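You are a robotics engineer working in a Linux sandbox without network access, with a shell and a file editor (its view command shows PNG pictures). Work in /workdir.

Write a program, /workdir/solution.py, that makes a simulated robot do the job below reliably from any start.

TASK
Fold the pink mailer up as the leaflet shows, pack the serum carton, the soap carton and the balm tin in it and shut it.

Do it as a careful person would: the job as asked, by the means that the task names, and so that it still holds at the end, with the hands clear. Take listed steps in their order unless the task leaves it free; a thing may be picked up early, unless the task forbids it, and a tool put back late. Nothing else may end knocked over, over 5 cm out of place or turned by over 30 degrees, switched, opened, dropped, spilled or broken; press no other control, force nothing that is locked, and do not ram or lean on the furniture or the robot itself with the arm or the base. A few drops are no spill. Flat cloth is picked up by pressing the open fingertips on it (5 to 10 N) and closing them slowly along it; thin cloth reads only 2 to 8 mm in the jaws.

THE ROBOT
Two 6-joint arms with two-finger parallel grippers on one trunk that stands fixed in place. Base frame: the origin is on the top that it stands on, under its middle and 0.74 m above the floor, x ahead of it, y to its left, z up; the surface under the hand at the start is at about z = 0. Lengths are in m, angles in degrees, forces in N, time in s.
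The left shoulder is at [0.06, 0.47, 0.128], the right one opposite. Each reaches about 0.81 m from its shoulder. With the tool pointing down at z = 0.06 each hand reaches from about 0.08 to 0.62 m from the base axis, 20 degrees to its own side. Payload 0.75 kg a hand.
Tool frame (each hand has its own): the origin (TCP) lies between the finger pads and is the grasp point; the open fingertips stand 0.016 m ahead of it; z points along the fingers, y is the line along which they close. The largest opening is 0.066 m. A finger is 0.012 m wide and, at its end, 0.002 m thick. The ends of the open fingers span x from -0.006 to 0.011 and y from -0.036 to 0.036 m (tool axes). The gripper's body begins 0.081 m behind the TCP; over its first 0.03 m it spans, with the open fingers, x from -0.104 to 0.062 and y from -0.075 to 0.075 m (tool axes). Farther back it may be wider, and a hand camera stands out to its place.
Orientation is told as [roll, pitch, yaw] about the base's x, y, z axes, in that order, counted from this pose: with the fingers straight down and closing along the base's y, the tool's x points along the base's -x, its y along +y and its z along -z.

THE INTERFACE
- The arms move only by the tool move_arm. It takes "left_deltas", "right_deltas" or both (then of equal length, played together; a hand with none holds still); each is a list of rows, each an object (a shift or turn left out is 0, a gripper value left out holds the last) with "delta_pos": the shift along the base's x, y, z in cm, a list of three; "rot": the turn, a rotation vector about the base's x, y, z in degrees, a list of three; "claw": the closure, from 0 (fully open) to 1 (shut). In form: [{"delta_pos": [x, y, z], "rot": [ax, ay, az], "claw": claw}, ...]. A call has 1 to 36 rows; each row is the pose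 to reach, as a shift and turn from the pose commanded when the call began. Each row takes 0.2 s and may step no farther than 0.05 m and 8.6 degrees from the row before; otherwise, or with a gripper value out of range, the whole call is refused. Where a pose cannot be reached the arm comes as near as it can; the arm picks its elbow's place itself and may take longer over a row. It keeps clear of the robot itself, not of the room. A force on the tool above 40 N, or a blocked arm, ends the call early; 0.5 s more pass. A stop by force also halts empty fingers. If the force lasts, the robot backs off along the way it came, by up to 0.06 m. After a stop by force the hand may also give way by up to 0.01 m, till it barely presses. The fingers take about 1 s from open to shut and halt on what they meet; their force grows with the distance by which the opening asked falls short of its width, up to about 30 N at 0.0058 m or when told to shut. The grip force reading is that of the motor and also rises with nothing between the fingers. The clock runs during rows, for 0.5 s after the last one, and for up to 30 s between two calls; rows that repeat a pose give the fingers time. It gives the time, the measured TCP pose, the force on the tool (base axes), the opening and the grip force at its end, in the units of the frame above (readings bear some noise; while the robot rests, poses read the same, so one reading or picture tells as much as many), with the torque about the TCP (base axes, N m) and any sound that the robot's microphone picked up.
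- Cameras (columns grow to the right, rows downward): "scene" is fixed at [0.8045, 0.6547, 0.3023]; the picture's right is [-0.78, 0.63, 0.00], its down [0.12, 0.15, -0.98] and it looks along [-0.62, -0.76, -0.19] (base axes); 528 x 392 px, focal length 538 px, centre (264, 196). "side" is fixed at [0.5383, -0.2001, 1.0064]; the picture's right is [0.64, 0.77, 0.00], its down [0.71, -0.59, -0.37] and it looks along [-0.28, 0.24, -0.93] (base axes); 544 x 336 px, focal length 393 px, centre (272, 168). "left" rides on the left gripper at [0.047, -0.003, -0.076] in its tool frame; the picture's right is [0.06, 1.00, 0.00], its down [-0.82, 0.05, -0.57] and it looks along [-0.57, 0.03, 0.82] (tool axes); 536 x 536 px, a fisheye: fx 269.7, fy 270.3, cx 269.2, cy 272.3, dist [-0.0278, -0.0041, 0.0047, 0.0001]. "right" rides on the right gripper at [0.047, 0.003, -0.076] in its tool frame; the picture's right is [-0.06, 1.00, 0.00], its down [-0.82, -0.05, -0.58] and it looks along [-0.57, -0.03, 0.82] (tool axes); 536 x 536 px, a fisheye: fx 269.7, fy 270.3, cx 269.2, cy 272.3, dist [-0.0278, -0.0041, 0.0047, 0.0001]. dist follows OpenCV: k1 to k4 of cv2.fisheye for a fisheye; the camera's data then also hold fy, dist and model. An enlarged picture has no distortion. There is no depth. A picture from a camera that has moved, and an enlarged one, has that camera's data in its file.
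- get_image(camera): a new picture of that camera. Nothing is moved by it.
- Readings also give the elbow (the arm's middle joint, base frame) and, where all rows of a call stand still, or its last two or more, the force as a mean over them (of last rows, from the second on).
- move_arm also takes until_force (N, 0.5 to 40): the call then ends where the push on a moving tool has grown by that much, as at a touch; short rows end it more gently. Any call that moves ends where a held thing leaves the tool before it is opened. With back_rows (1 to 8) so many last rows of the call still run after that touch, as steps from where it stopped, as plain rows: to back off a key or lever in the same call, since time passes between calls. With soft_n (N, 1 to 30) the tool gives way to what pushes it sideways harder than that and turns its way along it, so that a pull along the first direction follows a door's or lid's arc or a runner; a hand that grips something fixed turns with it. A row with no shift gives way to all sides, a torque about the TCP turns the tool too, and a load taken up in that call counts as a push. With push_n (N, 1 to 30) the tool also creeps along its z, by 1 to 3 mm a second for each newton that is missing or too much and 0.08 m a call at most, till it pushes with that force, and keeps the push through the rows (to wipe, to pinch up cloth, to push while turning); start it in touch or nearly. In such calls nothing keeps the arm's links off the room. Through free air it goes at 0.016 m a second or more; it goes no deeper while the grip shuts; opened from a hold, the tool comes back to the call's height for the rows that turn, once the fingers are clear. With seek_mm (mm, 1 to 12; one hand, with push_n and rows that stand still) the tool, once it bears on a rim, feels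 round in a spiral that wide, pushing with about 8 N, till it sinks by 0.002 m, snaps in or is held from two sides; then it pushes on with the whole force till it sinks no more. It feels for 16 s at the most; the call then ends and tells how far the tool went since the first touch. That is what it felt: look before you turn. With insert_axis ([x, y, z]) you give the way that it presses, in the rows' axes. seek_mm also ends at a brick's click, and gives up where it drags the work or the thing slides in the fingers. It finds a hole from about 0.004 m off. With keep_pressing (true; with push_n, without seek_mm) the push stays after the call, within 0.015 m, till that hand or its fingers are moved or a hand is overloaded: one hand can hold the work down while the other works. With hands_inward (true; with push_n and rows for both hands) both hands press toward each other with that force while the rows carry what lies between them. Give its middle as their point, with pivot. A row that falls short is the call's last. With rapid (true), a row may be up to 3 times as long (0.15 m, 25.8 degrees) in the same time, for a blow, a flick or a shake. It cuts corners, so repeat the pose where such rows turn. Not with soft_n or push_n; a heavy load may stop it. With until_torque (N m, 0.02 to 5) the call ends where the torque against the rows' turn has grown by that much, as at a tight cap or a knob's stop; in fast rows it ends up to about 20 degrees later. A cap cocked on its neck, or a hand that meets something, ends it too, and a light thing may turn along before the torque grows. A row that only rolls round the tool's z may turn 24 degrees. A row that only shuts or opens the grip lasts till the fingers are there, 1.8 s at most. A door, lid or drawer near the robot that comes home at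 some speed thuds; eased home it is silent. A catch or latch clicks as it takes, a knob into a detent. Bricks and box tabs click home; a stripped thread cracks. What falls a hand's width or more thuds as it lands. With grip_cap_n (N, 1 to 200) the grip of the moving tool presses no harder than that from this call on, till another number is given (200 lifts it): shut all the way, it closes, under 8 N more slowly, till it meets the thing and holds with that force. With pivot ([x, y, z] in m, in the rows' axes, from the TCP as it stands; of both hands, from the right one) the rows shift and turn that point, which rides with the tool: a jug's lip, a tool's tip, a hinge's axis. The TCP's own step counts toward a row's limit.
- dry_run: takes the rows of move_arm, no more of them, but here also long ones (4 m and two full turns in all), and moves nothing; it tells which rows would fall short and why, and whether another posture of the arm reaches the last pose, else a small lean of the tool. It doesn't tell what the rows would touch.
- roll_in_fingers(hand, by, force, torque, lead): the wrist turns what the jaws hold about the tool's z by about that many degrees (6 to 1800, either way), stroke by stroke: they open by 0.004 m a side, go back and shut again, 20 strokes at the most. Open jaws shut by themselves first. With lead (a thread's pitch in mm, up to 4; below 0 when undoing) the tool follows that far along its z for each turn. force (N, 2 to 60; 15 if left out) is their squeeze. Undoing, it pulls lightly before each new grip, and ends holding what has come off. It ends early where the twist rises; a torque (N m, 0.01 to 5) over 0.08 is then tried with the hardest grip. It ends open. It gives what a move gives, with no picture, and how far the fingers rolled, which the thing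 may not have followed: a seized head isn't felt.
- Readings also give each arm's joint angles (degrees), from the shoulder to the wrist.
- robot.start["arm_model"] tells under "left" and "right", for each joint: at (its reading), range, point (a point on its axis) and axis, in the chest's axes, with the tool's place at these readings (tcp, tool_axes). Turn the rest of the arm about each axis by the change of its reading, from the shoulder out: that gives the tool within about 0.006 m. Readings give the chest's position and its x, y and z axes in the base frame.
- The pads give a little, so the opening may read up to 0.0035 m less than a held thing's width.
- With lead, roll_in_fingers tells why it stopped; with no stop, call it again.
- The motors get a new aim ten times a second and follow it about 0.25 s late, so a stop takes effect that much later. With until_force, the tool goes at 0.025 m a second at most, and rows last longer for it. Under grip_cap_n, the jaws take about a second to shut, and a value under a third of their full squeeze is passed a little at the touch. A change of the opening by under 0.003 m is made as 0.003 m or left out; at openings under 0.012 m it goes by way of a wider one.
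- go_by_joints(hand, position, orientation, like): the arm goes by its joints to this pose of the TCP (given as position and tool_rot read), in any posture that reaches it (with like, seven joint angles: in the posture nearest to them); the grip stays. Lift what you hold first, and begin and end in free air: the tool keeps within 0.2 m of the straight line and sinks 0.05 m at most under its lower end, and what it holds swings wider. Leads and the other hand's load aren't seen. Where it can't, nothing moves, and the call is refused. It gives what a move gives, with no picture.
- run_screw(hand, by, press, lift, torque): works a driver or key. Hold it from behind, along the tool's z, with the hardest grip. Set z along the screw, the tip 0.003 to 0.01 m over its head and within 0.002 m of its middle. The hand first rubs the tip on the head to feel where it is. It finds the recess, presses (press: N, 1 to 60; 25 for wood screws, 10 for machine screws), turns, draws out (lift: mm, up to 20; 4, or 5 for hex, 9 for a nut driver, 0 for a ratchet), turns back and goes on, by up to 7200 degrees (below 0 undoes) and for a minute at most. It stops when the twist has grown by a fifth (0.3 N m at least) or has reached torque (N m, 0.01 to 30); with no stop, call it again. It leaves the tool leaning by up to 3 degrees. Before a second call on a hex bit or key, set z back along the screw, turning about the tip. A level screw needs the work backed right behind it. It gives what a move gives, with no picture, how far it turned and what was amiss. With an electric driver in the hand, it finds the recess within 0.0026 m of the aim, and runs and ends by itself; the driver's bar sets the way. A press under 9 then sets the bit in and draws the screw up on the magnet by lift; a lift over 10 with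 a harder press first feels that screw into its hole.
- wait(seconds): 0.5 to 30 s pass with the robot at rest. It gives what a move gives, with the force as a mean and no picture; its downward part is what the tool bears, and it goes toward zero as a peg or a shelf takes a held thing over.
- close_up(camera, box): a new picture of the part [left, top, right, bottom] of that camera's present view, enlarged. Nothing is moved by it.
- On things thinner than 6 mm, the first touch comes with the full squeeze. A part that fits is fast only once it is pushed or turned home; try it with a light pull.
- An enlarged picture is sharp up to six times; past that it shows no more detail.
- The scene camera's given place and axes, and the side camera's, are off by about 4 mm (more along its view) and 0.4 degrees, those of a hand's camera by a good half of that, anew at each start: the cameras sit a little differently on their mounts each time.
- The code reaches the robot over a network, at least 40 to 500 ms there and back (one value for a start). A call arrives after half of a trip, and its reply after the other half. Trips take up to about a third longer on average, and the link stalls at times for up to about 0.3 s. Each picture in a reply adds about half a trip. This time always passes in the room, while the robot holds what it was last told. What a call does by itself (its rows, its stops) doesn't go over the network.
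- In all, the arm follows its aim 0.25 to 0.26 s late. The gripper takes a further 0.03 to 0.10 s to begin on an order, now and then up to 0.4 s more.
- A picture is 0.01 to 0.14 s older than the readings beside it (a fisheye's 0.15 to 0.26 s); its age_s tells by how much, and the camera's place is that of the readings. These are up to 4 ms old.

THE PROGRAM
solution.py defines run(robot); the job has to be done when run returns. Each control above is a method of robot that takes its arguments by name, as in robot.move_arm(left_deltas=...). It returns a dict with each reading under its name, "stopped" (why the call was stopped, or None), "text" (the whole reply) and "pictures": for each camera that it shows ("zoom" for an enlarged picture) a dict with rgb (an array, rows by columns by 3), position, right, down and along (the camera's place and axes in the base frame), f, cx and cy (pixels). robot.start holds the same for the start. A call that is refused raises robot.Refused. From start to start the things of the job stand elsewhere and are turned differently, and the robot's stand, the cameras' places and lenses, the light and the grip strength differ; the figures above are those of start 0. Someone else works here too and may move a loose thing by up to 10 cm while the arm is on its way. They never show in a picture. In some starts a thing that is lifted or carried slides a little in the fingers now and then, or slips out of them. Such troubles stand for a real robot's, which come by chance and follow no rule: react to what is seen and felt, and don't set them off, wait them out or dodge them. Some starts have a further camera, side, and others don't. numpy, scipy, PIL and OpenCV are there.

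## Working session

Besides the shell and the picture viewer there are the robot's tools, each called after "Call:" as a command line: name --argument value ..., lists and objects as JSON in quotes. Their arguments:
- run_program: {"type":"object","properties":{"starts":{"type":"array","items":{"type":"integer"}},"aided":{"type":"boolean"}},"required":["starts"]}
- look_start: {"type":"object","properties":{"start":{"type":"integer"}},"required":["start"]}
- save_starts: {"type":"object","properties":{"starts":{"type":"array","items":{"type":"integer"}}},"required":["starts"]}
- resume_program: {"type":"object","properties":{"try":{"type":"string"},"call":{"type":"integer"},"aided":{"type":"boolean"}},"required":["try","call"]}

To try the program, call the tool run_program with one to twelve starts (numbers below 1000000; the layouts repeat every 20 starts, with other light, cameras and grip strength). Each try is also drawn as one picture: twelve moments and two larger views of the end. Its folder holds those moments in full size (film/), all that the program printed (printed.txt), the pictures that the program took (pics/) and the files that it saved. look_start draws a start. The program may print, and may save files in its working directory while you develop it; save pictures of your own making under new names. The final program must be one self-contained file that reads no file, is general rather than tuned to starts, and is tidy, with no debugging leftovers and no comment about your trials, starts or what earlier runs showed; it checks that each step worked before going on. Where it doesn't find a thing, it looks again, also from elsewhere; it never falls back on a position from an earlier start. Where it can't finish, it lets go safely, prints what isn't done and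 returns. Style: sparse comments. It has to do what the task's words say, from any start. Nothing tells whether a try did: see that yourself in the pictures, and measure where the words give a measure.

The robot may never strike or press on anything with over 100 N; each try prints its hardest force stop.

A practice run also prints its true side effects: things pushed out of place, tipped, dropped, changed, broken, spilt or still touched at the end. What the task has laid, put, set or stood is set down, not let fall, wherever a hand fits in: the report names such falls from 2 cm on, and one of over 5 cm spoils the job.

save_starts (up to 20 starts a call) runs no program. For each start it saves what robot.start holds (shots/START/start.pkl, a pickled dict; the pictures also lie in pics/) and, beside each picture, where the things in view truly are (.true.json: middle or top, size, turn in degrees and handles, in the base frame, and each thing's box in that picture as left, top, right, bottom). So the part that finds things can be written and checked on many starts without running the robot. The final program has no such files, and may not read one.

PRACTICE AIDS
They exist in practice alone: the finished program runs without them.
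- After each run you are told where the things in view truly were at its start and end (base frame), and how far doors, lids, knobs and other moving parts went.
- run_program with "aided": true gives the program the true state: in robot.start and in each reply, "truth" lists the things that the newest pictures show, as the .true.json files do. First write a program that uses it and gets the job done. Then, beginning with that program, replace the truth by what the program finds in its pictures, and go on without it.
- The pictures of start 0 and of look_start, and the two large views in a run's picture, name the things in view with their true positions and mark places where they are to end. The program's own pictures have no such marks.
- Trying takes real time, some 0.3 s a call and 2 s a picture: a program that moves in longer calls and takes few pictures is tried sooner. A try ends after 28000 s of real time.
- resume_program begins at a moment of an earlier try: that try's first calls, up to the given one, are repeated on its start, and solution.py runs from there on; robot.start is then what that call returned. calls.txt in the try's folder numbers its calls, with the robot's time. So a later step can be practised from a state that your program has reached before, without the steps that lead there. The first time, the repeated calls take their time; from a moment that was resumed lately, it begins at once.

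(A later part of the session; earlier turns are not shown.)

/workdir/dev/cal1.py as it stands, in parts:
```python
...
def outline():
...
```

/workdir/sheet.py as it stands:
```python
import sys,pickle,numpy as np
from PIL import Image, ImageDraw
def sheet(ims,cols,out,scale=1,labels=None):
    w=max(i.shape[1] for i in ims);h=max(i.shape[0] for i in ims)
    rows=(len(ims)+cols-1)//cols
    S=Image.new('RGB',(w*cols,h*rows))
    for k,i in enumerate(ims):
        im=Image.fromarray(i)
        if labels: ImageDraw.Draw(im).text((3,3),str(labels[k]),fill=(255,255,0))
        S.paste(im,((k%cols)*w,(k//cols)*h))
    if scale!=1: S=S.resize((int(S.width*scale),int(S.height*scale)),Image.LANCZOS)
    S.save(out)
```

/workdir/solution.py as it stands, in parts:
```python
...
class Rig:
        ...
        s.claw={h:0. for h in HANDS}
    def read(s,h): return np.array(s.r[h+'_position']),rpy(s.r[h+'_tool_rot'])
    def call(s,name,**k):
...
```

View /workdir/v/a.png

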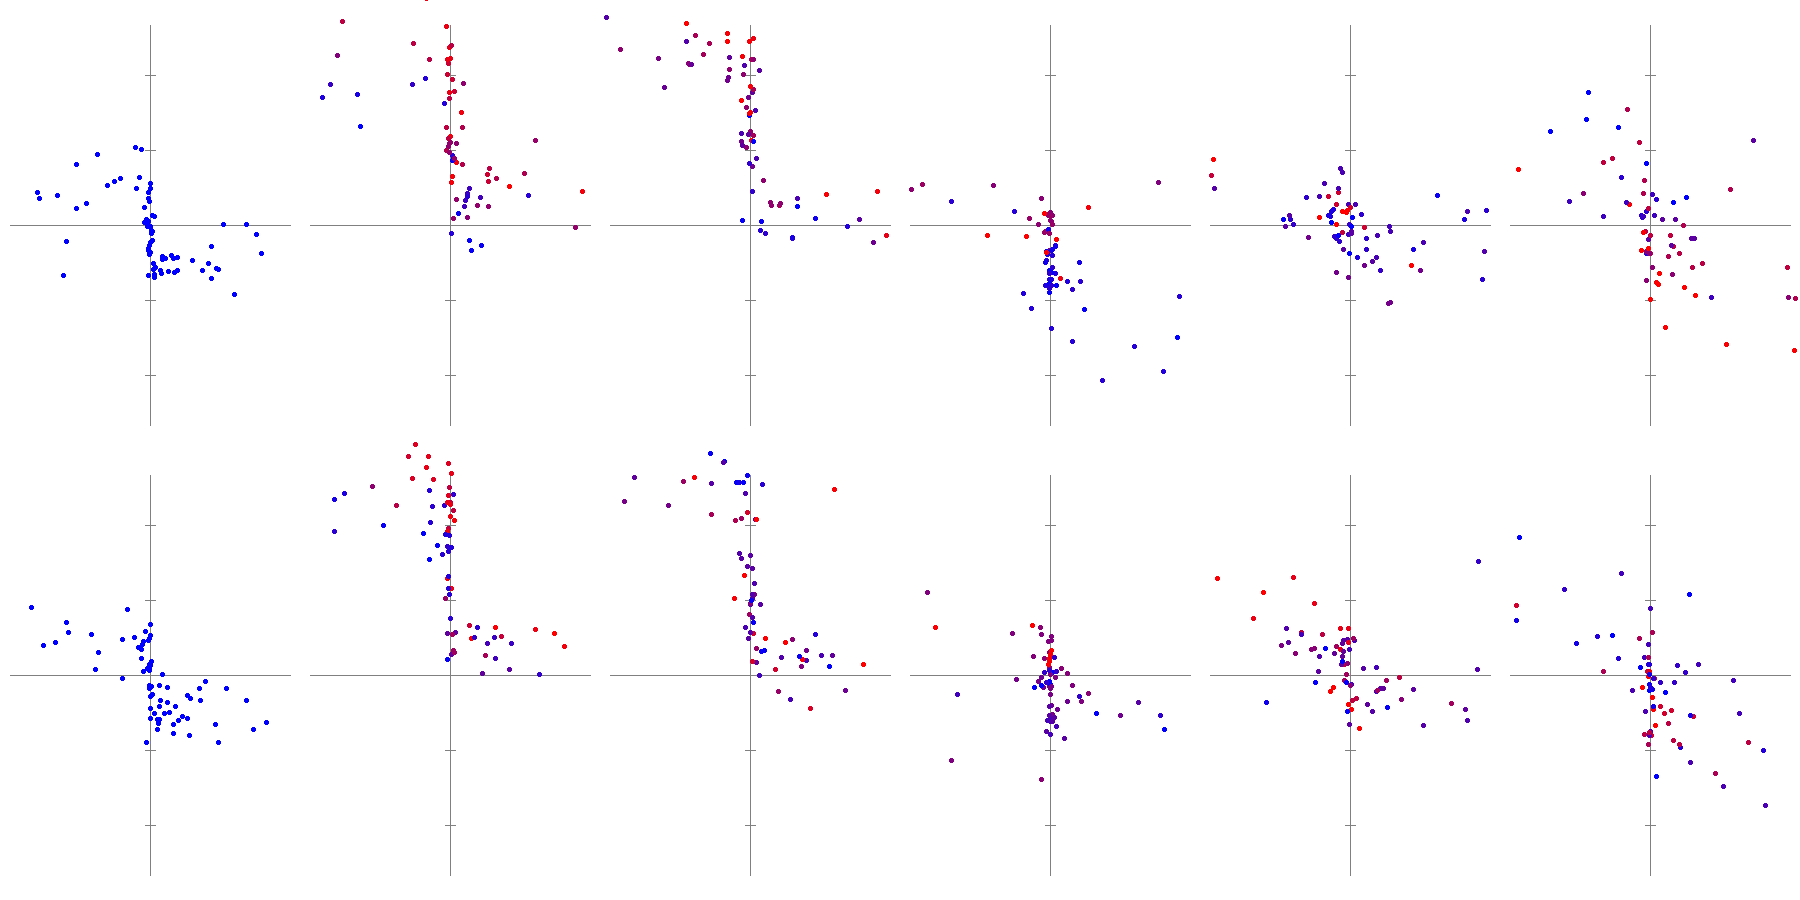

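```bash
cd /workdir; cat > dev/base.py <<'E'
import pickle, time
import cv2
import numpy as np
from scipy import ndimage as ndi
from scipy.optimize import least_squares
from scipy.spatial.transform import Rotation

HANDS = ('left', 'right')
SIDE = {'left': 1, 'right': -1}
DOWN = np.diag([-1., 1., -1.])
UP = np.array([0., 0., 1.])


def vec(*a): return np.array(a, float)
def unit(v): return v / np.linalg.norm(v)
def sin(a): return np.sin(np.radians(a))
def cos(a): return np.cos(np.radians(a))
def atan(y, x): return np.degrees(np.arctan2(y, x))
def wrap(a): return (a + 180) % 360 - 180
def rv(v): return cv2.Rodrigues(np.radians(np.array(v, float)))[0]
def vr(R): return np.degrees(Rotation.from_matrix(R).as_rotvec())
def Rx(a): return np.array([[1, 0, 0], [0, cos(a), -sin(a)], [0, sin(a), cos(a)]])
def Ry(a): return np.array([[cos(a), 0, sin(a)], [0, 1, 0], [-sin(a), 0, cos(a)]])
def Rz(a): return np.array([[cos(a), -sin(a), 0], [sin(a), cos(a), 0], [0, 0, 1]])
def rpy(a): return Rz(a[2]) @ Ry(a[1]) @ Rx(a[0]) @ DOWN


def ori(heading, lean, spin=0):
    """Fingers leaning from straight down toward heading; with no spin they close level."""
    return Rz(heading) @ Ry(-lean) @ Rz(spin) @ DOWN


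E
cat > dev/kin.py <<'E'
# ---------------------------------------------------------------- arms (lengths in mm)

ELBOW = vec(59.55, 0, 300)
FORE, HAND, TIP = 300., 199.8, 16.


def shoulder(h): return vec(60, 470 * SIDE[h], 128)


def chain(h, q):
    m, p = -SIDE[h], shoulder(h)
    R = Rz(m * q[0])
    axes = [m * UP, R[:, 1], R[:, 1]]
    R = R @ Ry(q[1])
    elbow = p + R @ ELBOW
    R = R @ Ry(q[2])
    wrist = elbow + R[:, 2] * FORE
    axes.append(m * R[:, 2])
    R = R @ Rz(m * q[3])
    axes.append(R[:, 1])
    R = R @ Ry(q[4]) @ Rz(m * q[5])
    axes.append(m * R[:, 2])
    return wrist + R[:, 2] * HAND, R, np.array([p, p, elbow, elbow, wrist, wrist]), np.array(axes)


def fk(h, q): return chain(h, q)[:2]


def ik(h, p, R):
    m, upper, bend = -SIDE[h], np.linalg.norm(ELBOW), atan(ELBOW[0], ELBOW[2])
    w = p - R[:, 2] * HAND - shoulder(h)
    a, r = atan(w[1], w[0]), np.hypot(w[0], w[1])
    e = np.degrees(np.arccos(np.clip((w @ w - upper ** 2 - FORE ** 2) / (2 * upper * FORE), -1, 1)))
    s = atan(r, w[2]) - atan(FORE * sin(e), upper + FORE * cos(e))
    W = (Rz(a) @ Ry(s + e)).T @ R
    return vec(m * a, s - bend, e + bend, m * atan(W[1, 2], W[0, 2]),
               atan(np.hypot(W[0, 2], W[1, 2]), W[2, 2]), m * atan(W[2, 1], -W[2, 0]))


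def margin(h, p, R):
    """Degrees left before the pose runs into a joint limit, a stretched arm or a straight wrist."""
    q = ik(h, p, R)
    return min(q[2] - 22, 170 - q[2], 66 - q[1], q[1] + 100, 122 - q[4], q[4] - 12, 168 - abs(q[5]), 150 - abs(q[3]))


def droop(h, q):
    """Each joint's sag under the arm's weight, and half the width of its friction band."""
    _, R, P, A = chain(h, q)
    masses = [((P[1] + P[2]) / 2, .8, 2), ((P[2] + P[4]) / 2, .75, 3), (P[4] + R @ [-20, 0, 100], .8, 6)]
    load = vec(*[sum(np.cross(c - P[j], -.0098 * m * UP) @ A[j] for c, m, n in masses if j < n) for j in range(6)])
    return (load * [0, .155, .195, .55, .4, .5],
            vec(.26, .2, .55, .2, .12, .35) + abs(load) * [0, .07, 0, .2, .4, 0])


E
cat > dev/rig.py <<'E'
class Stuck(Exception):
    pass


class Arm:
    def __init__(self, name):
        self.name = name
        self.offset = np.zeros(6)   # true joint angles less their readings
        self.mount = np.zeros(6)    # the hand camera's shift and turn on its mount
        self.way = np.zeros(6)      # which way each joint last moved, -1 to 1
        self.trim = np.zeros(6)
        self.claw = 0.
        self.sent = self.aim = None


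class Rig:
    """Moves both fingertip points to true poses, making up for joint offsets, sag and friction."""

    def __init__(self, robot):
        self.robot, self.reply = robot, robot.start
        self.arms = {h: Arm(h) for h in HANDS}
        self.log = [('start', {}, robot.start)]
        for h in HANDS:
            self.resync(h)

    def call(self, name, **args):
        reply = getattr(self.robot, name)(**args)
        if 'left_position' in reply:
            self.reply = reply
        self.log.append((name, args, reply))
        return reply

    def read(self, h):
        return 1000 * vec(*self.reply[h + '_position']), rpy(self.reply[h + '_tool_rot'])

    def joints(self, h): return ik(h, *self.read(h))
    def width(self, h): return 1000 * self.reply[h + '_grip_width']
    def force(self, h): return vec(*self.reply[h + '_wrist_force'])

    def pose(self, h):
        p, R = fk(h, self.joints(h) + self.arms[h].offset)
        return p + TIP * R[:, 2], R

    def wanted(self, h, p, R): return ik(h, p - TIP * R[:, 2], R) - self.arms[h].offset

    def resync(self, h):
        arm = self.arms[h]
        arm.sent, arm.aim, arm.trim = self.read(h), self.pose(h), np.zeros(6)

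    def jump(self, h, p, R):
        """Goes through free air by the joints, which also makes the commanded pose known."""
        arm = self.arms[h]
        at, turn = fk(h, self.wanted(h, p, R))
        angles = Rotation.from_matrix(turn @ DOWN).as_euler('xyz', degrees=True)
        self.call('go_by_joints', hand=h, position=(at / 1000).tolist(), orientation=angles.tolist())
        arm.sent, arm.aim, arm.trim = (at, turn), (p, R), np.zeros(6)

    def send(self, rows, **options):
        for i in range(0, len(next(iter(rows.values()))), 36):
            deltas = {}
            for h, poses in rows.items():
                p0, R0 = self.arms[h].sent
                deltas[h + '_deltas'] = [{'delta_pos': ((p - p0) / 10).tolist(), 'rot': vr(R @ R0.T).tolist(),
                                          'claw': float(claw)} for p, R, claw in poses[i:i + 36]]
                self.arms[h].sent = poses[i:i + 36][-1][:2]
            reply = self.call('move_arm', **deltas, **options)
            if reply['stopped'] or 'measured one' in reply['text']:
                print('STOP', reply['t'], reply['stopped'], reply['text'][:200] if not reply['stopped'] else '')
                for h in rows:
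                    self.resync(h)
                return False
        return True

    def go(self, step=25., turn=6., hold=0, options={}, **paths):
        """Each path lists (point, axes) or (point, axes, claw); the hands pass their points together."""
        poses = {h: [] for h in paths}
        now = {h: (*self.arms[h].aim, self.arms[h].claw) for h in paths}
        for i in range(max(map(len, paths.values()))):
            to = {h: (*path[min(i, len(path) - 1)], now[h][2])[:3] for h, path in paths.items()}
            spin = {h: vr(to[h][1] @ now[h][1].T) for h in paths}
            n = max(max(np.linalg.norm(to[h][0] - now[h][0]) / step, np.linalg.norm(spin[h]) / turn,
                        np.linalg.norm(to[h][0] - now[h][0] - TIP * (to[h][1] - now[h][1])[:, 2]) / 40) for h in paths)
            n = max(1, int(np.ceil(n - 1e-6)))
            for h in paths:
                poses[h] += [(now[h][0] + (to[h][0] - now[h][0]) * k / n, rv(spin[h] * k / n) @ now[h][1], to[h][2])
                             for k in range(1, n + 1)]
            now = to
        rows = {}
        for h in paths:
            arm, last, rows[h] = self.arms[h], self.joints(h), []
            for p, R, claw in poses[h]:
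                q = self.wanted(h, p, R)
                if margin(h, p - TIP * R[:, 2], R) < -3:
                    raise Stuck('the %s hand cannot reach %s %s' % (h, p.round(), q.round()))
                sag, band = droop(h, q)
                arm.way = np.clip(arm.way + (q - last) / .12, -1, 1)
                rows[h].append((*fk(h, q - sag + arm.way * band * .9 + arm.trim), claw))
                last = q
            rows[h] += rows[h][-1:] * hold
            arm.aim, arm.claw = now[h][:2], now[h][2]
        return self.send(rows, **options)

    def miss(self, h): return self.pose(h)[0] - self.arms[h].aim[0]

    def settle(self, *hands, tolerance=.8, tries=3):
        """Works the last few millimetres off in free air."""
        for _ in range(tries):
            rows = {}
            for h in hands:
                arm = self.arms[h]
                if np.linalg.norm(self.miss(h)) > tolerance:
                    q = self.wanted(h, *arm.aim)
                    error = q - self.joints(h)
                    error[abs(error) < [.04, .04, .05, .15, .1, .5]] = 0
                    sag, band = droop(h, q)
                    onward = error * arm.way > .8 * abs(error)
                    arm.trim = np.clip(arm.trim + error * np.where(onward, 1, .4), -1, 1)
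                    arm.way = np.where(error != 0, np.sign(error), arm.way)
                    rows[h] = [(*fk(h, q - sag + arm.way * band * .9 + arm.trim), arm.claw)]
            if rows:
                self.send(rows)

    def camera(self, picture, name):
        """The picture with its camera's place in mm, corrected for a hand's calibration."""
        view = dict(picture, position=1000 * picture['position'], axes=np.c_[picture['right'], picture['down'], picture['along']])
        view['axes'] = Rotation.from_matrix(view['axes']).as_matrix()
        view['name'] = name
        if name in HANDS:
            p, R = self.read(name)
            view['joints'] = self.joints(name)
            view['seat'] = R.T @ (view['position'] - p), R.T @ view['axes']
            view['position'], view['axes'] = seated(view, self.arms[name].offset, self.arms[name].mount)
        return view

    def look(self, name):
        return self.camera(self.call('get_image', camera=name)['pictures'][name], name)


def seated(view, offset, mount):
    p, R = fk(view['name'], view['joints'] + offset)
    return p + R @ (view['seat'][0] + mount[:3]), R @ rv(mount[3:]) @ view['seat'][1]


E
cat > dev/model.py <<'E'
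# ---------------------------------------------------------------- the mailer
# Its frame: the middle of its floor, u toward the front wall, v to the left of that, z up.

CARD = 3.


def both_sides(points): return vec(*points, *[(u, -v) for u, v in points[::-1]])


def blank():
    """Panels by name: (parent, hinge point, hinge axis, outline on the flat blank)."""
    ear = vec((62.3, 94.5), (62.3, 146.3), (66.3, 150.3), (102.4, 150.3), (115.6, 125.8), (118.2, 94.5))
    wing = vec((-122.8, 87.8), (-123.6, 94.6), (-126.4, 102.6), (-133.2, 112.6), (-142, 120.6), (-154, 128.6),
               (-171.6, 138.8), (-209.6, 138.8), (-227.2, 87.8))
    inner = both_sides([(165.5, 56.4), (225.2, 53.6), (225.2, 42.4), (228, 40.6), (228, 21.8), (225.2, 20)])[:, ::-1]
    panels = {
        'floor': (None, None, None, both_sides([(59, 98), (-59, 98)])),
        'front': ('floor', (59, 0), (0, -1), both_sides([(109.6, 2), (114.5, 9), (120.3, 10.7), (120.3, 95), (59, 95)])),
        'back': ('floor', (-59, 0), (0, 1), both_sides([(-59, 95), (-119.7, 95)])),
        'lid': ('back', (-119.7, 0), (0, 1), both_sides([(-119.7, 87.8), (-234, 87.8)])),
        'tuck': ('lid', (-234, 0), (0, 1),
                 both_sides([(-234, 82.4), (-269, 82.4), (-277, 81), (-283.3, 76.5), (-287.7, 70), (-289.2, 62)]))}
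    for s in (1, -1):
        panels['front ear', s] = 'front', (0, 94.5 * s), (s, 0), ear * [1, s]
        panels['back ear', s] = 'back', (0, 94.5 * s), (s, 0), ear * [-1, s]
        panels['outer', s] = 'floor', (0, 98 * s), (s, 0), both_sides([(98 * s, 60.4), (159.5 * s, 60.4)])[:, ::-1]
        panels['top', s] = ('outer', s), (0, 159.5 * s), (s, 0), both_sides([(159.5 * s, 56.6), (165.5 * s, 56.4)])[:, ::-1]
        panels['inner', s] = ('top', s), (0, 165.5 * s), (s, 0), inner * [1, s]
        panels['wing', s] = 'lid', (0, 87.8 * s), (s, 0), wing * [1, s]
    return panels


PANELS = blank()
SLOTS = [vec((18.4, 89.7), (43.6, 89.7), (43.6, 94.5), (18.4, 94.5)) * [a, b] for a in (1, -1) for b in (1, -1)]


def placed(place):
    """The mailer's frame from (x, y, heading)."""
    return vec(place[0], place[1], 0), Rz(place[2])


def frames(angles, floor=(np.zeros(3), np.eye(3))):
    out = {'floor': floor}
    for name, (parent, point, axis, _) in PANELS.items():
        if parent:
            (p, R), hinge, turn = out[parent], vec(*point, CARD / 2), rv(vec(*axis, 0) * angles.get(name, 0.))
            out[name] = p + R @ (hinge - turn @ hinge), R @ turn
    return out


E
cat > dev/vision.py <<'E'
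# ---------------------------------------------------------------- seeing

def project(view, points):
    x, y, z = np.moveaxis((points - view['position']) @ view['axes'], -1, 0)
    if view.get('model') == 'fisheye':
        r = np.hypot(x, y) + 1e-9
        t = np.arctan2(r, z)
        s = t * np.polyval([*view['dist'][::-1], 1], t * t) / r
    else:
        s = 1 / np.maximum(z, 1.)
    return np.stack([view['cx'] + view['f'] * x * s, view['cy'] + view.get('fy', view['f']) * y * s], -1)


def rays(view, pixels):
    x, y = (pixels[..., 0] - view['cx']) / view['f'], (pixels[..., 1] - view['cy']) / view.get('fy', view['f'])
    z = np.ones_like(x)
    if view.get('model') == 'fisheye':
        t = r = np.hypot(x, y) + 1e-9
        for _ in range(5):
            t = r / np.polyval([*view['dist'][::-1], 1], t * t)
        x, y, z = x / r * np.sin(t), y / r * np.sin(t), np.cos(t)
    d = np.stack([x, y, z], -1) @ view['axes'].T
    return d / np.linalg.norm(d, axis=-1, keepdims=True)


def sample(image, pixels, outside=np.nan):
    return ndi.map_coordinates(image, [pixels[..., 1] - .5, pixels[..., 0] - .5], order=1, cval=outside)


def shifted(view, change):
    return dict(view, position=view['position'] + change[:3], axes=rv(change[3:6]) @ view['axes'])


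def develop(view):
    """Adds maps of pinkness (0 on grey, 1 on the mailer) and of brightness (1 on the table)."""
    if 'pink' not in view:
        rgb = cv2.GaussianBlur(view['rgb'].astype(np.float32), (0, 0), .7) + 6
        red, blue, light = np.log(rgb[..., 0] / rgb[..., 1]), np.log(rgb[..., 2] / rgb[..., 1]), rgb.mean(2)
        lit = light > .6 * np.percentile(light, 85)
        grey = lit & (red < np.percentile(red[lit], 5) + .2)
        red, blue = red - np.median(red[grey]), blue - np.median(blue[grey])
        view['pink'] = np.clip((red + 2 * np.minimum(blue, 0)) / .4, 0, 1.3)
        view['light'] = light / np.percentile(light[lit], 60)
    return view


def flat_blank(scale):
    mask = np.zeros((int(640 * scale),) * 2, np.float32)
    for *_, outline in PANELS.values():
        cv2.fillPoly(mask, [np.round(((outline[:, ::-1] + 320) * scale - .5) * 16).astype(np.int32)], 1, shift=4)
    return mask


def rim_points():
    mask, points, normals = flat_blank(2), [], []
    def solid(p): return mask[int((p[0] + 320) * 2), int((p[1] + 320) * 2)] > 0
    for *_, outline in PANELS.values():
        for a, b in zip(outline, np.roll(outline, -1, 0)):
            along = unit(b - a)
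            for s in np.arange(3, np.linalg.norm(b - a) - 2, 5):
                for n in (along[::-1] * [1, -1], along[::-1] * [-1, 1]):
                    p = a + s * along
                    if solid(p - 1.5 * n) and not solid(p + 1.5 * n) and not solid(p + 7 * n):
                        points.append((*p, CARD))
                        normals.append((*n, 0))
    return vec(*points), vec(*normals)


RIM, RIM_NORMALS = rim_points()


def spot_blank(views):
    """Slides the blank's shape over the table as the views show it; gives its place and how much of it is seen."""
    cell = 5
    x, y = np.meshgrid(np.arange(-250, 800, cell), np.arange(-700, 700, cell), indexing='ij')
    table = np.stack([x + cell / 2, y + cell / 2, 0 * x + CARD], -1)
    votes = np.zeros(x.shape, np.float32)
    for view in map(develop, views):
        at = project(view, table)
        pink, light = sample(view['pink'], at, 0), sample(view['light'], at, 0)
        votes += np.where(light < .35, 0, np.where(pink > .5, 1, np.where(light > .6, -1, 0))) * (x > -30)
    shape, best = flat_blank(1 / cell), (-np.inf, None)
    shape -= .5 * (cv2.dilate(shape, np.ones((9, 9))) - shape)
    for heading in range(-180, 180, 3):
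        turned = cv2.warpAffine(shape, cv2.getRotationMatrix2D((63.5, 63.5), heading, 1), shape.shape)
        score = cv2.matchTemplate(votes, turned, cv2.TM_CCORR)
        i, j = np.unravel_index(score.argmax(), score.shape)
        if score[i, j] > best[0]:
            best = score[i, j], vec(x[i, j] + 320, y[i, j] + 320, heading)
    return best[1], best[0] / shape.clip(0).sum()


def fit_view(view, place, reach=(26, 18, 12, 7, 4, 3)):
    """Finds where the camera stands relative to the flat blank, from the blank's rim."""
    develop(view)
    p, R = placed(place)
    points, outward = p + RIM @ R.T, RIM_NORMALS @ R.T
    change, rows = np.zeros(6), np.arange(len(points))
    for wide in reach:
        now = shifted(view, change)
        at = project(now, points)
        normal = (project(now, points + np.cross(outward, UP)) - at)[:, ::-1] * [1, -1]
        normal *= np.sign(((project(now, points + outward) - at) * normal).sum(1, keepdims=True))
        normal /= np.linalg.norm(normal, axis=1, keepdims=True) + 1e-9
        steps = np.arange(-wide - 3, wide + 3.01, .5)
        line = at[:, None] + normal[:, None] * steps[:, None]
        pink, light = sample(view['pink'], line), sample(view['light'], line, 0)
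        drop = np.nan_to_num((pink * light.clip(0, .5) * 2)[:, :-4] - (pink * light.clip(0, .5) * 2)[:, 4:])
        k = drop[:, 4:-4].argmax(1) + 4
        a, b, c = drop[rows, k - 1], drop[rows, k], drop[rows, k + 1]
        good = (b > .22) & (light[rows, k + 8] > .55 * light[rows, k - 4]) & (light[rows, k - 4] > .3)
        if good.sum() < 30:
            return None
        target = at + normal * (steps[k + 2] + np.clip(.25 * (a - c) / np.minimum(a - 2 * b + c, -1e-6), -.5, .5))[:, None]
        fit = least_squares(lambda x: np.r_[((project(shifted(view, x), points[good]) - target[good]) * normal[good]).sum(1),
                                            x[:3] / 60, x[3:] / 10], change, loss='cauchy', f_scale=wide / 6)
        change = fit.x
    close = abs(fit.fun[:-6]) < .8
    if close.sum() < 45 or close.mean() < .6:
        return None
    found = shifted(view, change)
    spread = np.linalg.inv(fit.jac.T @ fit.jac) * .7 ** 2 + np.diag([.4] * 3 + [.08] * 3) ** 2
    return dict(view=view, position=R.T @ (found['position'] - p), axes=R.T @ found['axes'],
                weight=np.linalg.inv(np.linalg.cholesky(spread)), count=close.sum())


def solve_offsets(sights, place):
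    """The mailer's place, and each arm's joint offsets and camera seat, that best explain the sights."""
    prior = np.tile([2, 1.5, 2, 4, 3, 2] + [2] * 3 + [.25] * 3, 2)

    def errors(x):
        (p, R), out = placed(x[:3]), [x[3:] / prior]
        for sight in sights:
            view = sight['view']
            if view['name'] in HANDS:
                own = x[3:].reshape(2, 12)[HANDS.index(view['name'])]
                at, axes = seated(view, own[:6], own[6:])
                out.append(sight['weight'] @ np.r_[p + R @ sight['position'] - at, vr(R @ sight['axes'] @ axes.T)])
            else:
                out.append(np.r_[(p + R @ sight['position'] - view['position']) / 5, vr(R @ sight['axes'] @ view['axes'].T) / .4])
        return np.concatenate(out)
    fit = least_squares(errors, np.r_[place, np.zeros(24)], loss='soft_l1', f_scale=2)
    return fit.x[:3], fit.x[3:].reshape(2, 12), np.sqrt(np.mean(fit.fun ** 2))


E
cat > dev/calib.py <<'E'
PARK = {h: (vec(300, 400 * SIDE[h], 200), ori(-60 * SIDE[h], 0)) for h in HANDS}


def survey_poses(h, place):
    """Tool poses that show the blank from many sides."""
    p, R = placed(place)
    home, poses = atan(*(p - shoulder(h))[1::-1]), []
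    for heading, lean, spin, away, u, v in ((0, 10, 0, 200, -30, 0), (50, 35, -40, 170, -20, 20), (0, 35, 80, 150, -30, -30),
                                            (-50, 35, 40, 170, 0, 0), (0, 30, -80, 130, 0, 60), (0, 0, -130, 150, 0, 20),
                                            (0, 45, 0, 130, -20, 50), (0, 0, 60, 120, -10, 40)):
        turn = ori(home + heading * SIDE[h], lean, spin * SIDE[h])
        at = p + R @ [u, v * SIDE[h], 0] - turn @ [-.12 * away, 0, away]
        at[0] = max(at[0], 215)
        while margin(h, at - TIP * turn[:, 2], turn) < 8 and np.linalg.norm((at - shoulder(h))[:2]) > 350:
            at[:2] += 10 * unit((shoulder(h) - at)[:2])
        if margin(h, at - TIP * turn[:, 2], turn) > 0:
            poses.append((at, turn))
    return poses


def calibrate(rig):
    for h in HANDS:
        rig.jump(h, *PARK[h])
    scene = rig.look('scene')
    place, seen = spot_blank([scene])
    print('spot', place, seen)
    sights = []
    for h in ('right', 'left'):
        for pose in survey_poses(h, place):
            rig.go(step=40, turn=8, **{h: [pose]})
            view = rig.look(h)
            known = any(s['view']['name'] == h for s in sights)
            sight = fit_view(view, place if known else spot_blank([view])[0])
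            print(h, sight and sight['count'], rig.miss(h).round(1), end='; ')
            if sight:
                sights.append(sight)
                place, own, rms = solve_offsets(sights, place)
                for name, values in zip(HANDS, own):
                    rig.arms[name].offset, rig.arms[name].mount = values[:6], values[6:]
                    rig.arms[name].aim = rig.pose(name)
        rig.go(step=40, turn=8, **{h: [PARK[h]]})
    print('\nplace', place.round(1), own.round(1), rms)
    return place


E
cat > dev/devx.py <<'E'
np.set_printoptions(suppress=True,linewidth=200,precision=1)
SHORT={'front wall':'front','back wall':'back','lid':'lid'}
for _w,_s in (('left',-1),('right',1)):
    for _a,_b in (('front ear','front ear'),('back ear','back ear'),('outer wall','outer'),('wall top','top'),('inner wall','inner'),('lid wing','wing')): SHORT[_w+' '+_a]=(_b,_s)
def truth(r): return {t['name'].replace('pink mailer ',''):t for t in r.get('truth',[])}
def tangles(r): return {SHORT.get(k,'tuck' if 'tuck' in k or 'flap' in k else k):t['now'] for k,t in truth(r).items() if 'now' in t}
def sname(k): return k if isinstance(k,str) else ''.join(w[:2] for w in k[0].split())+'+-'[k[1]<0]
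def tplace(T):
    c=np.array(T['pink mailer']['centre'])[:2]*1000; a=wrap(2*(T['pink mailer']['yaw']-90))/2
    loc={'front wall':(59,0),'back wall':(-59,0),'left outer wall':(0,-98),'right outer wall':(0,98)}
    A=np.array([(0,0)]+[loc[k] for k in loc if k in T]); B=np.array([c]+[np.array(T[k]['pivot'][:2])*1000 for k in loc if k in T])
    return least_squares(lambda x:np.r_[(A@Rz(x[2])[:2,:2].T+x[:2]-B).ravel(),(x[2]-a)*1.0],[*c,a]).x
def tell(rig,tag=''):
    r=rig.log[-1][2]; T=truth(r); m=T.get('pink mailer')
    print(len(rig.log)-1,tag,(tplace(T).round(1),m['centre'][2],m['tilt']) if m else '',' '.join('%s=%d'%(sname(k),v) for k,v in sorted(tangles(r).items(),key=lambda kv:sname(kv[0])) if abs(v)>0.9))
def save(rig,**extra):
    pickle.dump(rig.log,open('log.pkl','wb'))
    pickle.dump(dict(arms={h:vars(a) for h,a in rig.arms.items()},calls=len(rig.log)-1,**extra),open('state.pkl','wb'))
def restore(rig,state):
    for h,a in state['arms'].items(): vars(rig.arms[h]).update(a)
    return state
E
cat > dev/e3.py <<'E'
def run(robot):
    rig=Rig(robot)
    try:
        place=calibrate(rig)
        print(tplace(truth(robot.start)))
    finally: save(rig,place=locals().get('place'))
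E
cat > dev/tools.py <<'E'
import sys,glob,json,os
from PIL import Image, ImageDraw
_d=os.path.dirname(os.path.abspath(__file__))
for _f in open(_d+'/LIB').read().split(): exec(compile(open(_d+'/'+_f).read(),_f,'exec'))
sys.path.insert(0,_d+'/..')
from sheet import sheet
def rundir(pat): return sorted(glob.glob('/workdir/runs/'+pat))[-1]
def load(pat,f='log.pkl'): return pickle.load(open(rundir(pat)+'/'+f,'rb'))
def dense(P,step=4.):
    out=[]
    for a,b in zip(P,np.roll(P,-1,0)):
        n=max(1,int(np.linalg.norm(b-a)/step)); out+=[a+(b-a)*k/n for k in range(n)]
    return np.array(out)
def overlay(c,place,q={},scale=1,gain=1.0):
    im=cv2.resize(np.clip(c['rgb']*gain,0,255).astype(np.uint8),None,fx=scale,fy=scale,interpolation=cv2.INTER_CUBIC)
    F=frames(q,placed(place))
    for n,P in [(n,v[3]) for n,v in PANELS.items()]+[('floor',s) for s in SLOTS]:
        P=dense(P); X=F[n][0]+np.c_[P,np.full(len(P),CARD/2)]@F[n][1].T
        uv=project(c,X)*scale-0.5
        if np.abs(uv).max()<5000: cv2.polylines(im,[np.round(uv*16).astype(np.int32)],True,(0,255,0),1,cv2.LINE_AA,4)
    return im
class Fake:
    def __init__(s,start): s.start=start
E
echo base.py kin.py rig.py model.py vision.py calib.py devx.py > dev/LIB
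cat > mk <<'E'
#!/bin/bash
# usage: mk main.py [state run dir]
cd /workdir/dev; cat $(cat LIB) > ../solution.py
if [ -n "$2" ]; then python3 -c "
import base64,glob;print('import base64\nSTATE=pickle.loads(base64.b64decode(%r))'%base64.b64encode(open(sorted(glob.glob('/workdir/runs/$2'))[-1]+'/${3:-state.pkl}','rb').read()))" >> ../solution.py; fi
cat $1 >> ../solution.py; python3 -m py_compile ../solution.py; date
E
cd dev; cat > t.py <<'E'
from tools import *
for i in range(20):
    s=pickle.load(open(f'../shots/{i}/start.pkl','rb')); rig=Rig(Fake(s))
    T={}
    for f in glob.glob(f'../shots/{i}/pics/*.true.json'): T.update(truth({'truth':json.load(open(f))['things']}))
    tp=tplace(T); t0=time.time(); out=[]
    for c in ('scene','right'):
        v=rig.camera(s['pictures'][c],c); p,sc=spot_blank([v]); f=fit_view(v,p); out+=[p-tp,round(sc,2),f and f['count']]
    print(i,tp,*out,[len(survey_poses(h,tp)) for h in HANDS],round(time.time()-t0,1))
E
python3 t.py
```

```text
0 [ 252.4 -110.    12.6] [ -2.4 -30.   -0.6] 1.05 269 [-2.4  0.   2.4] 0.63 169 [7, 8] 0.5
1 [ 293.2 -134.6   -7.5] [ 1.8 -0.4  1.5] 1.04 284 [-28.2  19.6  -1.5] 0.64 177 [7, 8] 0.5
2 [ 264.8 -105.4   -3.2] [10.2 35.4  0.2] 0.94 248 [ 15.2 -19.6   0.2] 0.71 176 [7, 8] 0.5
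3 [ 247.2 -126.    14.6] [-2.2 -4.   0.4] 0.95 242 [-12.2  16.    0.4] 0.57 148 [7, 8] 0.5
4 [ 277.  -127.6    3.4] [-7.   7.6 -0.4] 1.07 291 [-2.  22.6  2.6] 0.76 191 [7, 8] 0.5
5 [ 255.6 -113.8  -15.1] [4.4 3.8 0.1] 0.92 259 [-0.6  8.8  3.1] 0.65 164 [7, 8] 0.5
6 [290.4 -96.  -10.3] [ 9.6 26.   1.3] 0.94 256 [ 4.6 16.   1.3] 0.7 202 [7, 7] 0.5
7 [ 250.2 -119.     4.9] [19.8 29.   1.1] 0.91 253 [ -0.2 -21.   -1.9] 0.78 188 [7, 8] 0.5
8 [ 250.6 -115.8  -22.5] [ 4.4  0.8 -1.5] 0.97 267 [4.4 5.8 1.5] 0.81 222 [7, 8] 0.5
9 [ 249.2 -119.6   13. ] [  0.8 -15.4  -1. ] 1.06 273 [-4.2  9.6  2. ] 0.83 211 [7, 8] 0.5
10 [ 253.2 -120.2  -23. ] [-3.2 -4.8 -1. ] 0.98 262 [6.8 0.2 2. ] 0.85 229 [7, 8] 0.5
11 [ 247.8 -105.     4.9] [-2.8  0.   1.1] 1.01 264 [-17.8  15.    4.1] 0.6 147 [7, 8] 0.5
12 [ 263.6 -121.2   15.1] [21.4 -8.8 -0.1] 0.93 289 [ -3.6 -13.8  -3.1] 0.85 203 [7, 8] 0.5
13 [ 249.4 -125.2   -6.2] [-9.4  5.2  0.2] 0.97 248 [ 15.6 -14.8   6.2] 0.79 195 [7, 8] 0.4
14 [ 263.6 -129.6  -19.3] [-13.6  14.6   1.3] 1.01 272 [ 11.4 -10.4   1.3] 0.69 175 [7, 8] 0.5
15 [ 273.2 -128.4   -8.2] [-3.2 -1.6 -0.8] 1.02 265 [-13.2  -6.6  -0.8] 0.87 215 [7, 8] 0.5
16 [ 266.  -124.    32.6] [-1.  24.   0.4] 0.99 263 [-16.   19.   -2.6] 0.62 160 [7, 8] 0.5
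17 [ 279.4 -104.6  -19.3] [-14.4 -10.4   1.3] 1.04 271 [-14.4 -15.4  -1.7] 0.67 155 [7, 7] 0.5
18 [ 271.8 -110.    28.8] [-1.8 -5.   1.2] 1.05 288 [  8.2 -10.    1.2] 0.69 164 [7, 8] 0.5
19 [279.  -87.2  33.4] [ 6.  12.2 -0.4] 0.91 288 [-4.  -2.8  2.6] 0.66 156 [7, 7] 0.5
```

```bash
cd /workdir; cat > dev/e3.py <<'E'
def run(robot):
    rig=Rig(robot)
    place=calibrate(rig)
    print(tplace(truth(robot.start))); save(rig,place=place)
    P,M=placed(place); W=lambda *a:P+M@vec(*a); y=place[2]
    try:
        L=ori(-75,35)
        R=ori(180+y,20,90); f=R[:,1]*33*np.sign(R[:,1]@M[:,0])
        rig.go(left=[(W(-10,60,60),L,1)],right=[(W(130,-50,60)-f,R,0)])
        rig.go(step=10,left=[(W(-10,60,10),L)],right=[(W(130,-50,8)-f,R)]); rig.settle('left','right')
        print(rig.miss('left'),rig.miss('right'))
        rig.go(step=3,left=[(W(-10,60,2.5),L)],right=[(W(126,-50,0.3)-f,R)])
        print(rig.miss('left'),rig.miss('right'),rig.force('left'),rig.force('right'))
        rig.look('scene');rig.look('right');tell(rig)
        rig.go(step=2,right=[(W(118,-50,0.5)-f,R)]); tell(rig,'touch');print(rig.miss('right'),rig.force('right'))
        a0=0
        for a in (5,10,20,40,60,80,90):
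            rig.go(step=2,right=[(W(59+58*cos(b),-50,0.5+58*sin(b))-f,R) for b in np.linspace(a0,a,4)[1:]]); a0=a
            if a in (10,40,90): rig.look('scene')
            tell(rig,a);print(rig.miss('right'),rig.force('right'))
        rig.go(step=10,right=[(W(125,-50,75)-f,R)]); rig.look('scene'); tell(rig,'free')
        rig.call('wait',seconds=10); rig.look('scene'); tell(rig,'wait')
    finally: pickle.dump(rig.log,open('log.pkl','wb'))
E
./mk e3.py
```

```text
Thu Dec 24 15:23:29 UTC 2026
```

Call:
run_program --starts '[4]' --aided true

```text
start 4: the program crashed; ended at 9 s after 8 calls; force stops 0; side effects: none; picture: runs/006_start4/film.png
truly, at the start (base frame, m): pink mailer middle [0.277, -0.128, 0.002], turned 93.0 degrees; serum carton middle [0.198, 0.23, 0.024], turned 88.0 degrees; pink mailer inside top [0.273, -0.128, 0.003], turned 93.0 degrees; soap carton middle [0.268, 0.228, 0.02], turned 81.0 degrees; balm tin middle [0.341, 0.213, 0.02], turned 85.0 degrees; pink mailer right outer wall middle [0.27, 0.001, 0.002], turned to -0.0 degrees (shut 90.0, open 0.0); pink mailer right front ear middle [0.358, -0.001, 0.002], turned to -0.0 degrees (shut 90.0, open 0.0); pink mailer front wall middle [0.366, -0.122, 0.002], turned to 0.0 degrees (shut 90.0, open 0.0); pink mailer right wall top middle [0.268, 0.035, 0.002], turned to 0.0 degrees (shut 90.0, open 0.0); pink mailer right back ear middle [0.182, -0.012, 0.002], turned to 0.0 degrees (shut 90.0, open 0.0); pink mailer back wall middle [0.188, -0.133, 0.002], turned to -0.0 degrees (shut 90.0, open 0.0); pink mailer right inner wall middle [0.266, 0.068, 0.002], turned to 0.0 degrees (shut 90.0, open 0.0); order board middle [0.27, 0.224, 0.005],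 turned 85.0 degrees; pink mailer left outer wall middle [0.285, -0.256, 0.002], turned to -0.0 degrees (shut 90.0, open 0.0); pink mailer right lid wing middle [0.093, -0.029, 0.002], turned to 0.0 degrees (shut 90.0, open 0.0); pink mailer left front ear middle [0.373, -0.243, 0.002], turned to -0.0 degrees (shut 90.0, open 0.0)
truly, at the end (base frame, m): pink mailer middle [0.277, -0.128, 0.002], turned 93.0 degrees; serum carton middle [0.198, 0.23, 0.024], turned 88.0 degrees; pink mailer inside top [0.273, -0.128, 0.003], turned 93.0 degrees; soap carton middle [0.268, 0.228, 0.02], turned 81.0 degrees; balm tin middle [0.341, 0.213, 0.02], turned 85.0 degrees; pink mailer back wall middle [0.188, -0.133, 0.002], turned to -0.0 degrees (shut 90.0, open 0.0); pink mailer left back ear middle [0.196, -0.254, 0.002], turned to 0.0 degrees (shut 90.0, open 0.0); pink mailer left outer wall middle [0.285, -0.256, 0.002], turned to -0.0 degrees (shut 90.0, open 0.0); pink mailer lid middle [0.1, -0.138, 0.002], turned to -0.0 degrees (shut 90.0, open 0.0); pink mailer left lid wing middle [0.106, -0.248, 0.002], turned to 0.0 degrees (shut 90.0, open 0.0); pink mailer left wall top middle [0.287, -0.29, 0.002], turned to 0.0 degrees (shut 90.0, open 0.0); pink mailer front wall middle [0.366, -0.122, 0.002], turned to 0.0 degrees (shut 90.0, open 0.0); pink mailer right back ear middle [0.182, -0.012, 0.002], turned to 0.0 degrees (shut 90.0, open 0.0); pink mailer left inner wall middle [0.289, -0.323, 0.002], turned to 0.0 degrees (shut 90.0, open 0.0); pink mailer left front ear middle [0.373, -0.243, 0.002], turned to -0.0 degrees (shut 90.0, open 0.0); pink mailer right outer wall middle [0.27, 0.001, 0.002], turned to -0.0 degrees (shut 90.0, open 0.0)
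truly, parts that move: pink mailer right outer wall turns from 90 (shut) to 0 (open) degrees: -0 at the start, -0 to -0 on the way, -0 at the end; pink mailer right front ear turns from 90 (shut) to 0 (open) degrees: -0 at the start, -0 to -0 on the way, -0 at the end; pink mailer front wall turns from 90 (shut) to 0 (open) degrees: 0 at the start, 0 to 0 on the way, 0 at the end; pink mailer right wall top turns from 90 (shut) to 0 (open) degrees: 0 at the start, 0 to 0 on the way, 0 at the end; pink mailer right back ear turns from 90 (shut) to 0 (open) degrees: 0 at the start, 0 to 0 on the way, 0 at the end; pink mailer back wall turns from 90 (shut) to 0 (open) degrees: -0 at the start, -0 to -0 on the way, -0 at the end; pink mailer right inner wall turns from 90 (shut) to 0 (open) degrees: 0 at the start, 0 to 0 on the way, 0 at the end; pink mailer left outer wall turns from 90 (shut) to 0 (open) degrees: -0 at the start, -0 to -0 on the way, -0 at the end
spot [ 270. -120.    3.] 1.0655737
right 245 [ 0.5 -0.2  0.3]; right 124 [-0.3  0.9  1.3]; Traceback (most recent call last):
  File "<frozen runpy>", line 203, in _run_module_as_main
  File "<frozen runpy>", line 88, in _run_code
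  File "solution.py", line 493, in run
    place=calibrate(rig)
  File "solution.py", line 454, in calibrate
    rig.go(step=40, turn=8, **{h: [pose]})
    ~~~~~~^^^^^^^^^^^^^^^^^^^^^^^^^^^^^^^^
  File "solution.py", line 187, in go
    return self.send(rows, **options)
           ~~~~~~~~~^^^^^^^^^^^^^^^^^
  File "solution.py", line 152, in send
    reply = self.call('move_arm', **deltas, **options)
  File "solution.py", line 113, in call
    reply = getattr(self.robot, name)(**args)
    return self._answer()
           ~~~~~~~~~~~~^^
Refused: row 1 steps farther than a row can; nothing moved
```

```bash
cd /workdir; python3 - <<'E'
s=open('dev/rig.py').read()
s=s.replace('''    def send(self, rows, **options):
        for i in''','''    def send(self, rows, **options):
        rows = self.divided(rows, {h: (*self.arms[h].sent, 0) for h in rows}, 48, 8.4)
        for i in''')
old=s[s.index("        poses = {h: [] for h in paths}"):s.index("        rows = {}\n        for h in paths:")]
s=s.replace(old,'''        poses = self.divided(paths, {h: (*self.arms[h].aim, self.arms[h].claw) for h in paths}, step, turn)
''')
s=s.replace("            arm.aim, arm.claw = now[h][:2], now[h][2]\n","            arm.aim, arm.claw = (p, R), claw\n")
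s=s.replace('''    def send(self''','''    @staticmethod
    def divided(paths, now, step, turn):
        poses = {h: [] for h in paths}
        for i in range(max(map(len, paths.values()))):
            to = {h: (*path[min(i, len(path) - 1)], now[h][2])[:3] for h, path in paths.items()}
            spin = {h: vr(to[h][1] @ now[h][1].T) for h in paths}
            n = max(max(np.linalg.norm(to[h][0] - now[h][0]) / step, np.linalg.norm(spin[h]) / turn) for h in paths)
            n = max(1, int(np.ceil(n - 1e-6)))
            for h in paths:
                poses[h] += [(now[h][0] + (to[h][0] - now[h][0]) * k / n, rv(spin[h] * k / n) @ now[h][1], to[h][2])
                             for k in range(1, n + 1)]
            now = to
        return poses

    def send(self''')
open('dev/rig.py','w').write(s)
E
sed -i 's/turn=8,/turn=7,/' dev/calib.py; ./mk e3.py
```

```text
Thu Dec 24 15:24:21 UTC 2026
```

Call:
run_program --starts '[4]' --aided true

```text
start 4: the program crashed; ended at 54 s after 32 calls; force stops 0; side effects: none; picture: runs/007_start4/film.png
truly, at the start (base frame, m): pink mailer middle [0.277, -0.128, 0.002], turned 93.0 degrees; serum carton middle [0.198, 0.23, 0.024], turned 88.0 degrees; pink mailer inside top [0.273, -0.128, 0.003], turned 93.0 degrees; soap carton middle [0.268, 0.228, 0.02], turned 81.0 degrees; balm tin middle [0.341, 0.213, 0.02], turned 85.0 degrees; pink mailer right outer wall middle [0.27, 0.001, 0.002], turned to -0.0 degrees (shut 90.0, open 0.0); pink mailer right front ear middle [0.358, -0.001, 0.002], turned to -0.0 degrees (shut 90.0, open 0.0); pink mailer front wall middle [0.366, -0.122, 0.002], turned to 0.0 degrees (shut 90.0, open 0.0); pink mailer right wall top middle [0.268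, 0.035, 0.002], turned to 0.0 degrees (shut 90.0, open 0.0); pink mailer right back ear middle [0.182, -0.012, 0.002], turned to 0.0 degrees (shut 90.0, open 0.0); pink mailer back wall middle [0.188, -0.133, 0.002], turned to -0.0 degrees (shut 90.0, open 0.0); pink mailer right inner wall middle [0.266, 0.068, 0.002], turned to 0.0 degrees (shut 90.0, open 0.0); order board middle [0.27, 0.224, 0.005], turned 85.0 degrees; pink mailer left outer wall middle [0.285, -0.256, 0.002], turned to -0.0 degrees (shut 90.0, open 0.0); pink mailer right lid wing middle [0.093, -0.029, 0.002], turned to 0.0 degrees (shut 90.0, open 0.0); pink mailer left front ear middle [0.373, -0.243, 0.002], turned to -0.0 degrees (shut 90.0, open 0.0)
truly, at the end (base frame, m): pink mailer middle [0.277, -0.128, 0.002], turned 93.0 degrees; serum carton middle [0.198, 0.23, 0.024], turned 88.0 degrees; pink mailer inside top [0.273, -0.128, 0.003], turned 93.0 degrees; soap carton middle [0.268, 0.228, 0.02], turned 81.0 degrees; balm tin middle [0.341, 0.213, 0.02], turned 85.0 degrees; pink mailer right outer wall middle [0.27, 0.001, 0.002], turned to -0.0 degrees (shut 90.0, open 0.0); pink mailer right wall top middle [0.268, 0.035, 0.002], turned to 0.0 degrees (shut 90.0, open 0.0); pink mailer right back ear middle [0.182, -0.012, 0.002], turned to 0.0 degrees (shut 90.0, open 0.0); pink mailer right inner wall middle [0.266, 0.068, 0.002], turned to 0.0 degrees (shut 90.0, open 0.0); pink mailer right front ear middle [0.358, -0.001, 0.002], turned to -0.0 degrees (shut 90.0, open 0.0); pink mailer back wall middle [0.188, -0.133, 0.002], turned to -0.0 degrees (shut 90.0, open 0.0); pink mailer front wall middle [0.366, -0.122, 0.002], turned to 0.0 degrees (shut 90.0, open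 0.0); pink mailer left inner wall middle [0.289, -0.323, 0.002], turned to 0.0 degrees (shut 90.0, open 0.0); pink mailer right lid wing middle [0.093, -0.029, 0.002], turned to 0.0 degrees (shut 90.0, open 0.0); pink mailer left wall top middle [0.287, -0.29, 0.002], turned to 0.0 degrees (shut 90.0, open 0.0); pink mailer lid middle [0.1, -0.138, 0.002], turned to -0.0 degrees (shut 90.0, open 0.0)
truly, parts that move: pink mailer right outer wall turns from 90 (shut) to 0 (open) degrees: -0 at the start, -0 to -0 on the way, -0 at the end; pink mailer right front ear turns from 90 (shut) to 0 (open) degrees: -0 at the start, -0 to -0 on the way, -0 at the end; pink mailer front wall turns from 90 (shut) to 0 (open) degrees: 0 at the start, 0 to 0 on the way, 0 at the end; pink mailer right wall top turns from 90 (shut) to 0 (open) degrees: 0 at the start, 0 to 0 on the way, 0 at the end; pink mailer right back ear turns from 90 (shut) to 0 (open) degrees: 0 at the start, 0 to 0 on the way, 0 at the end; pink mailer back wall turns from 90 (shut) to 0 (open) degrees: -0 at the start, -0 to -0 on the way, -0 at the end; pink mailer right inner wall turns from 90 (shut) to 0 (open) degrees: 0 at the start, 0 to 0 on the way, 0 at the end; pink mailer left outer wall turns from 90 (shut) to 0 (open) degrees: -0 at the start, -0 to -0 on the way, -0 at the end
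spot [ 270. -120.    3.] 1.0655737
right 245 [ 0.5 -0.2  0.3]; right 121 [-0.4  1.   1.6]; right 171 [0.9 0.7 0.7]; right 201 [0.6 0.1 0.2]; right 206 [ 0.5  0.8 -0. ]; right 237 [-0.6 -0.1 -0.3]; right 177 [1.4 0.9 0.9]; right 162 [ 0.3 -0.  -0.7]; left 254 [-0.7  1.   0.1]; left 121 [-0.4 -0.6 -2.3]; left 184 [-0.  -1.  -0.7]; left 230 [1.5 0.8 0.9]; left 229 [-0.1 -0.7 -0.4]; left 196 [-0.4  0.8  0.3]; Traceback (most recent call last):
  File "<frozen runpy>", line 203, in _run_module_as_main
  File "<frozen runpy>", line 88, in _run_code
  File "solution.py", line 497, in run
    place=calibrate(rig)
  File "solution.py", line 458, in calibrate
    rig.go(step=40, turn=7, **{h: [pose]})
    ~~~~~~^^^^^^^^^^^^^^^^^^^^^^^^^^^^^^^^
  File "solution.py", line 184, in go
    raise Stuck('the %s hand cannot reach %s %s' % (h, p.round(), q.round()))
<run_path>.Stuck: the left hand cannot reach [253. -37. 143.] [  69.   43.   38.   -1.   98. -174.]
```

```bash
cd /workdir; python3 - <<'E'
s=open('dev/rig.py').read()
s=s.replace('''    def miss(self''','''    def travel(self, step=35., **paths):
        """Like go, but the hands turn the way round that their joints allow."""
        fine = {h: [] for h in paths}
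        now = {h: (*self.arms[h].aim, self.arms[h].claw) for h in paths}
        for i in range(max(map(len, paths.values()))):
            to = {h: (*path[min(i, len(path) - 1)], now[h][2])[:3] for h, path in paths.items()}
            ends = {h: [ik(h, p - TIP * R[:, 2], R) for p, R, _ in (now[h], to[h])] for h in paths}
            n = max(max(np.linalg.norm(to[h][0] - now[h][0]) / step, abs(b - a).max() / 7) for h, (a, b) in ends.items())
            for h, (a, b) in ends.items():
                for t in np.linspace(0, 1, int(n) + 2)[1:]:
                    p, R = now[h][0] + t * (to[h][0] - now[h][0]), to[h][1]
                    if abs(a - b)[[3, 5]].max() > 60 and t < 1:
                        R = fk(h, a + t * (b - a))[1]
                    elif t < 1:
                        R = rv(vr(R @ now[h][1].T) * t) @ now[h][1]
                    fine[h].append((p, R, to[h][2]))
            now = to
        return self.go(step=45, turn=8, **fine)

    def miss(self''')
open('dev/rig.py','w').write(s)
E
sed -i 's/rig.go(step=40, turn=7, /rig.travel(/' dev/calib.py; sed -i 's/rig.go(left=\[(W(-10,60,60)/rig.travel(left=[(W(-10,60,60)/' dev/e3.py; ./mk e3.py
```

```text
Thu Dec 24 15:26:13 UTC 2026
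```

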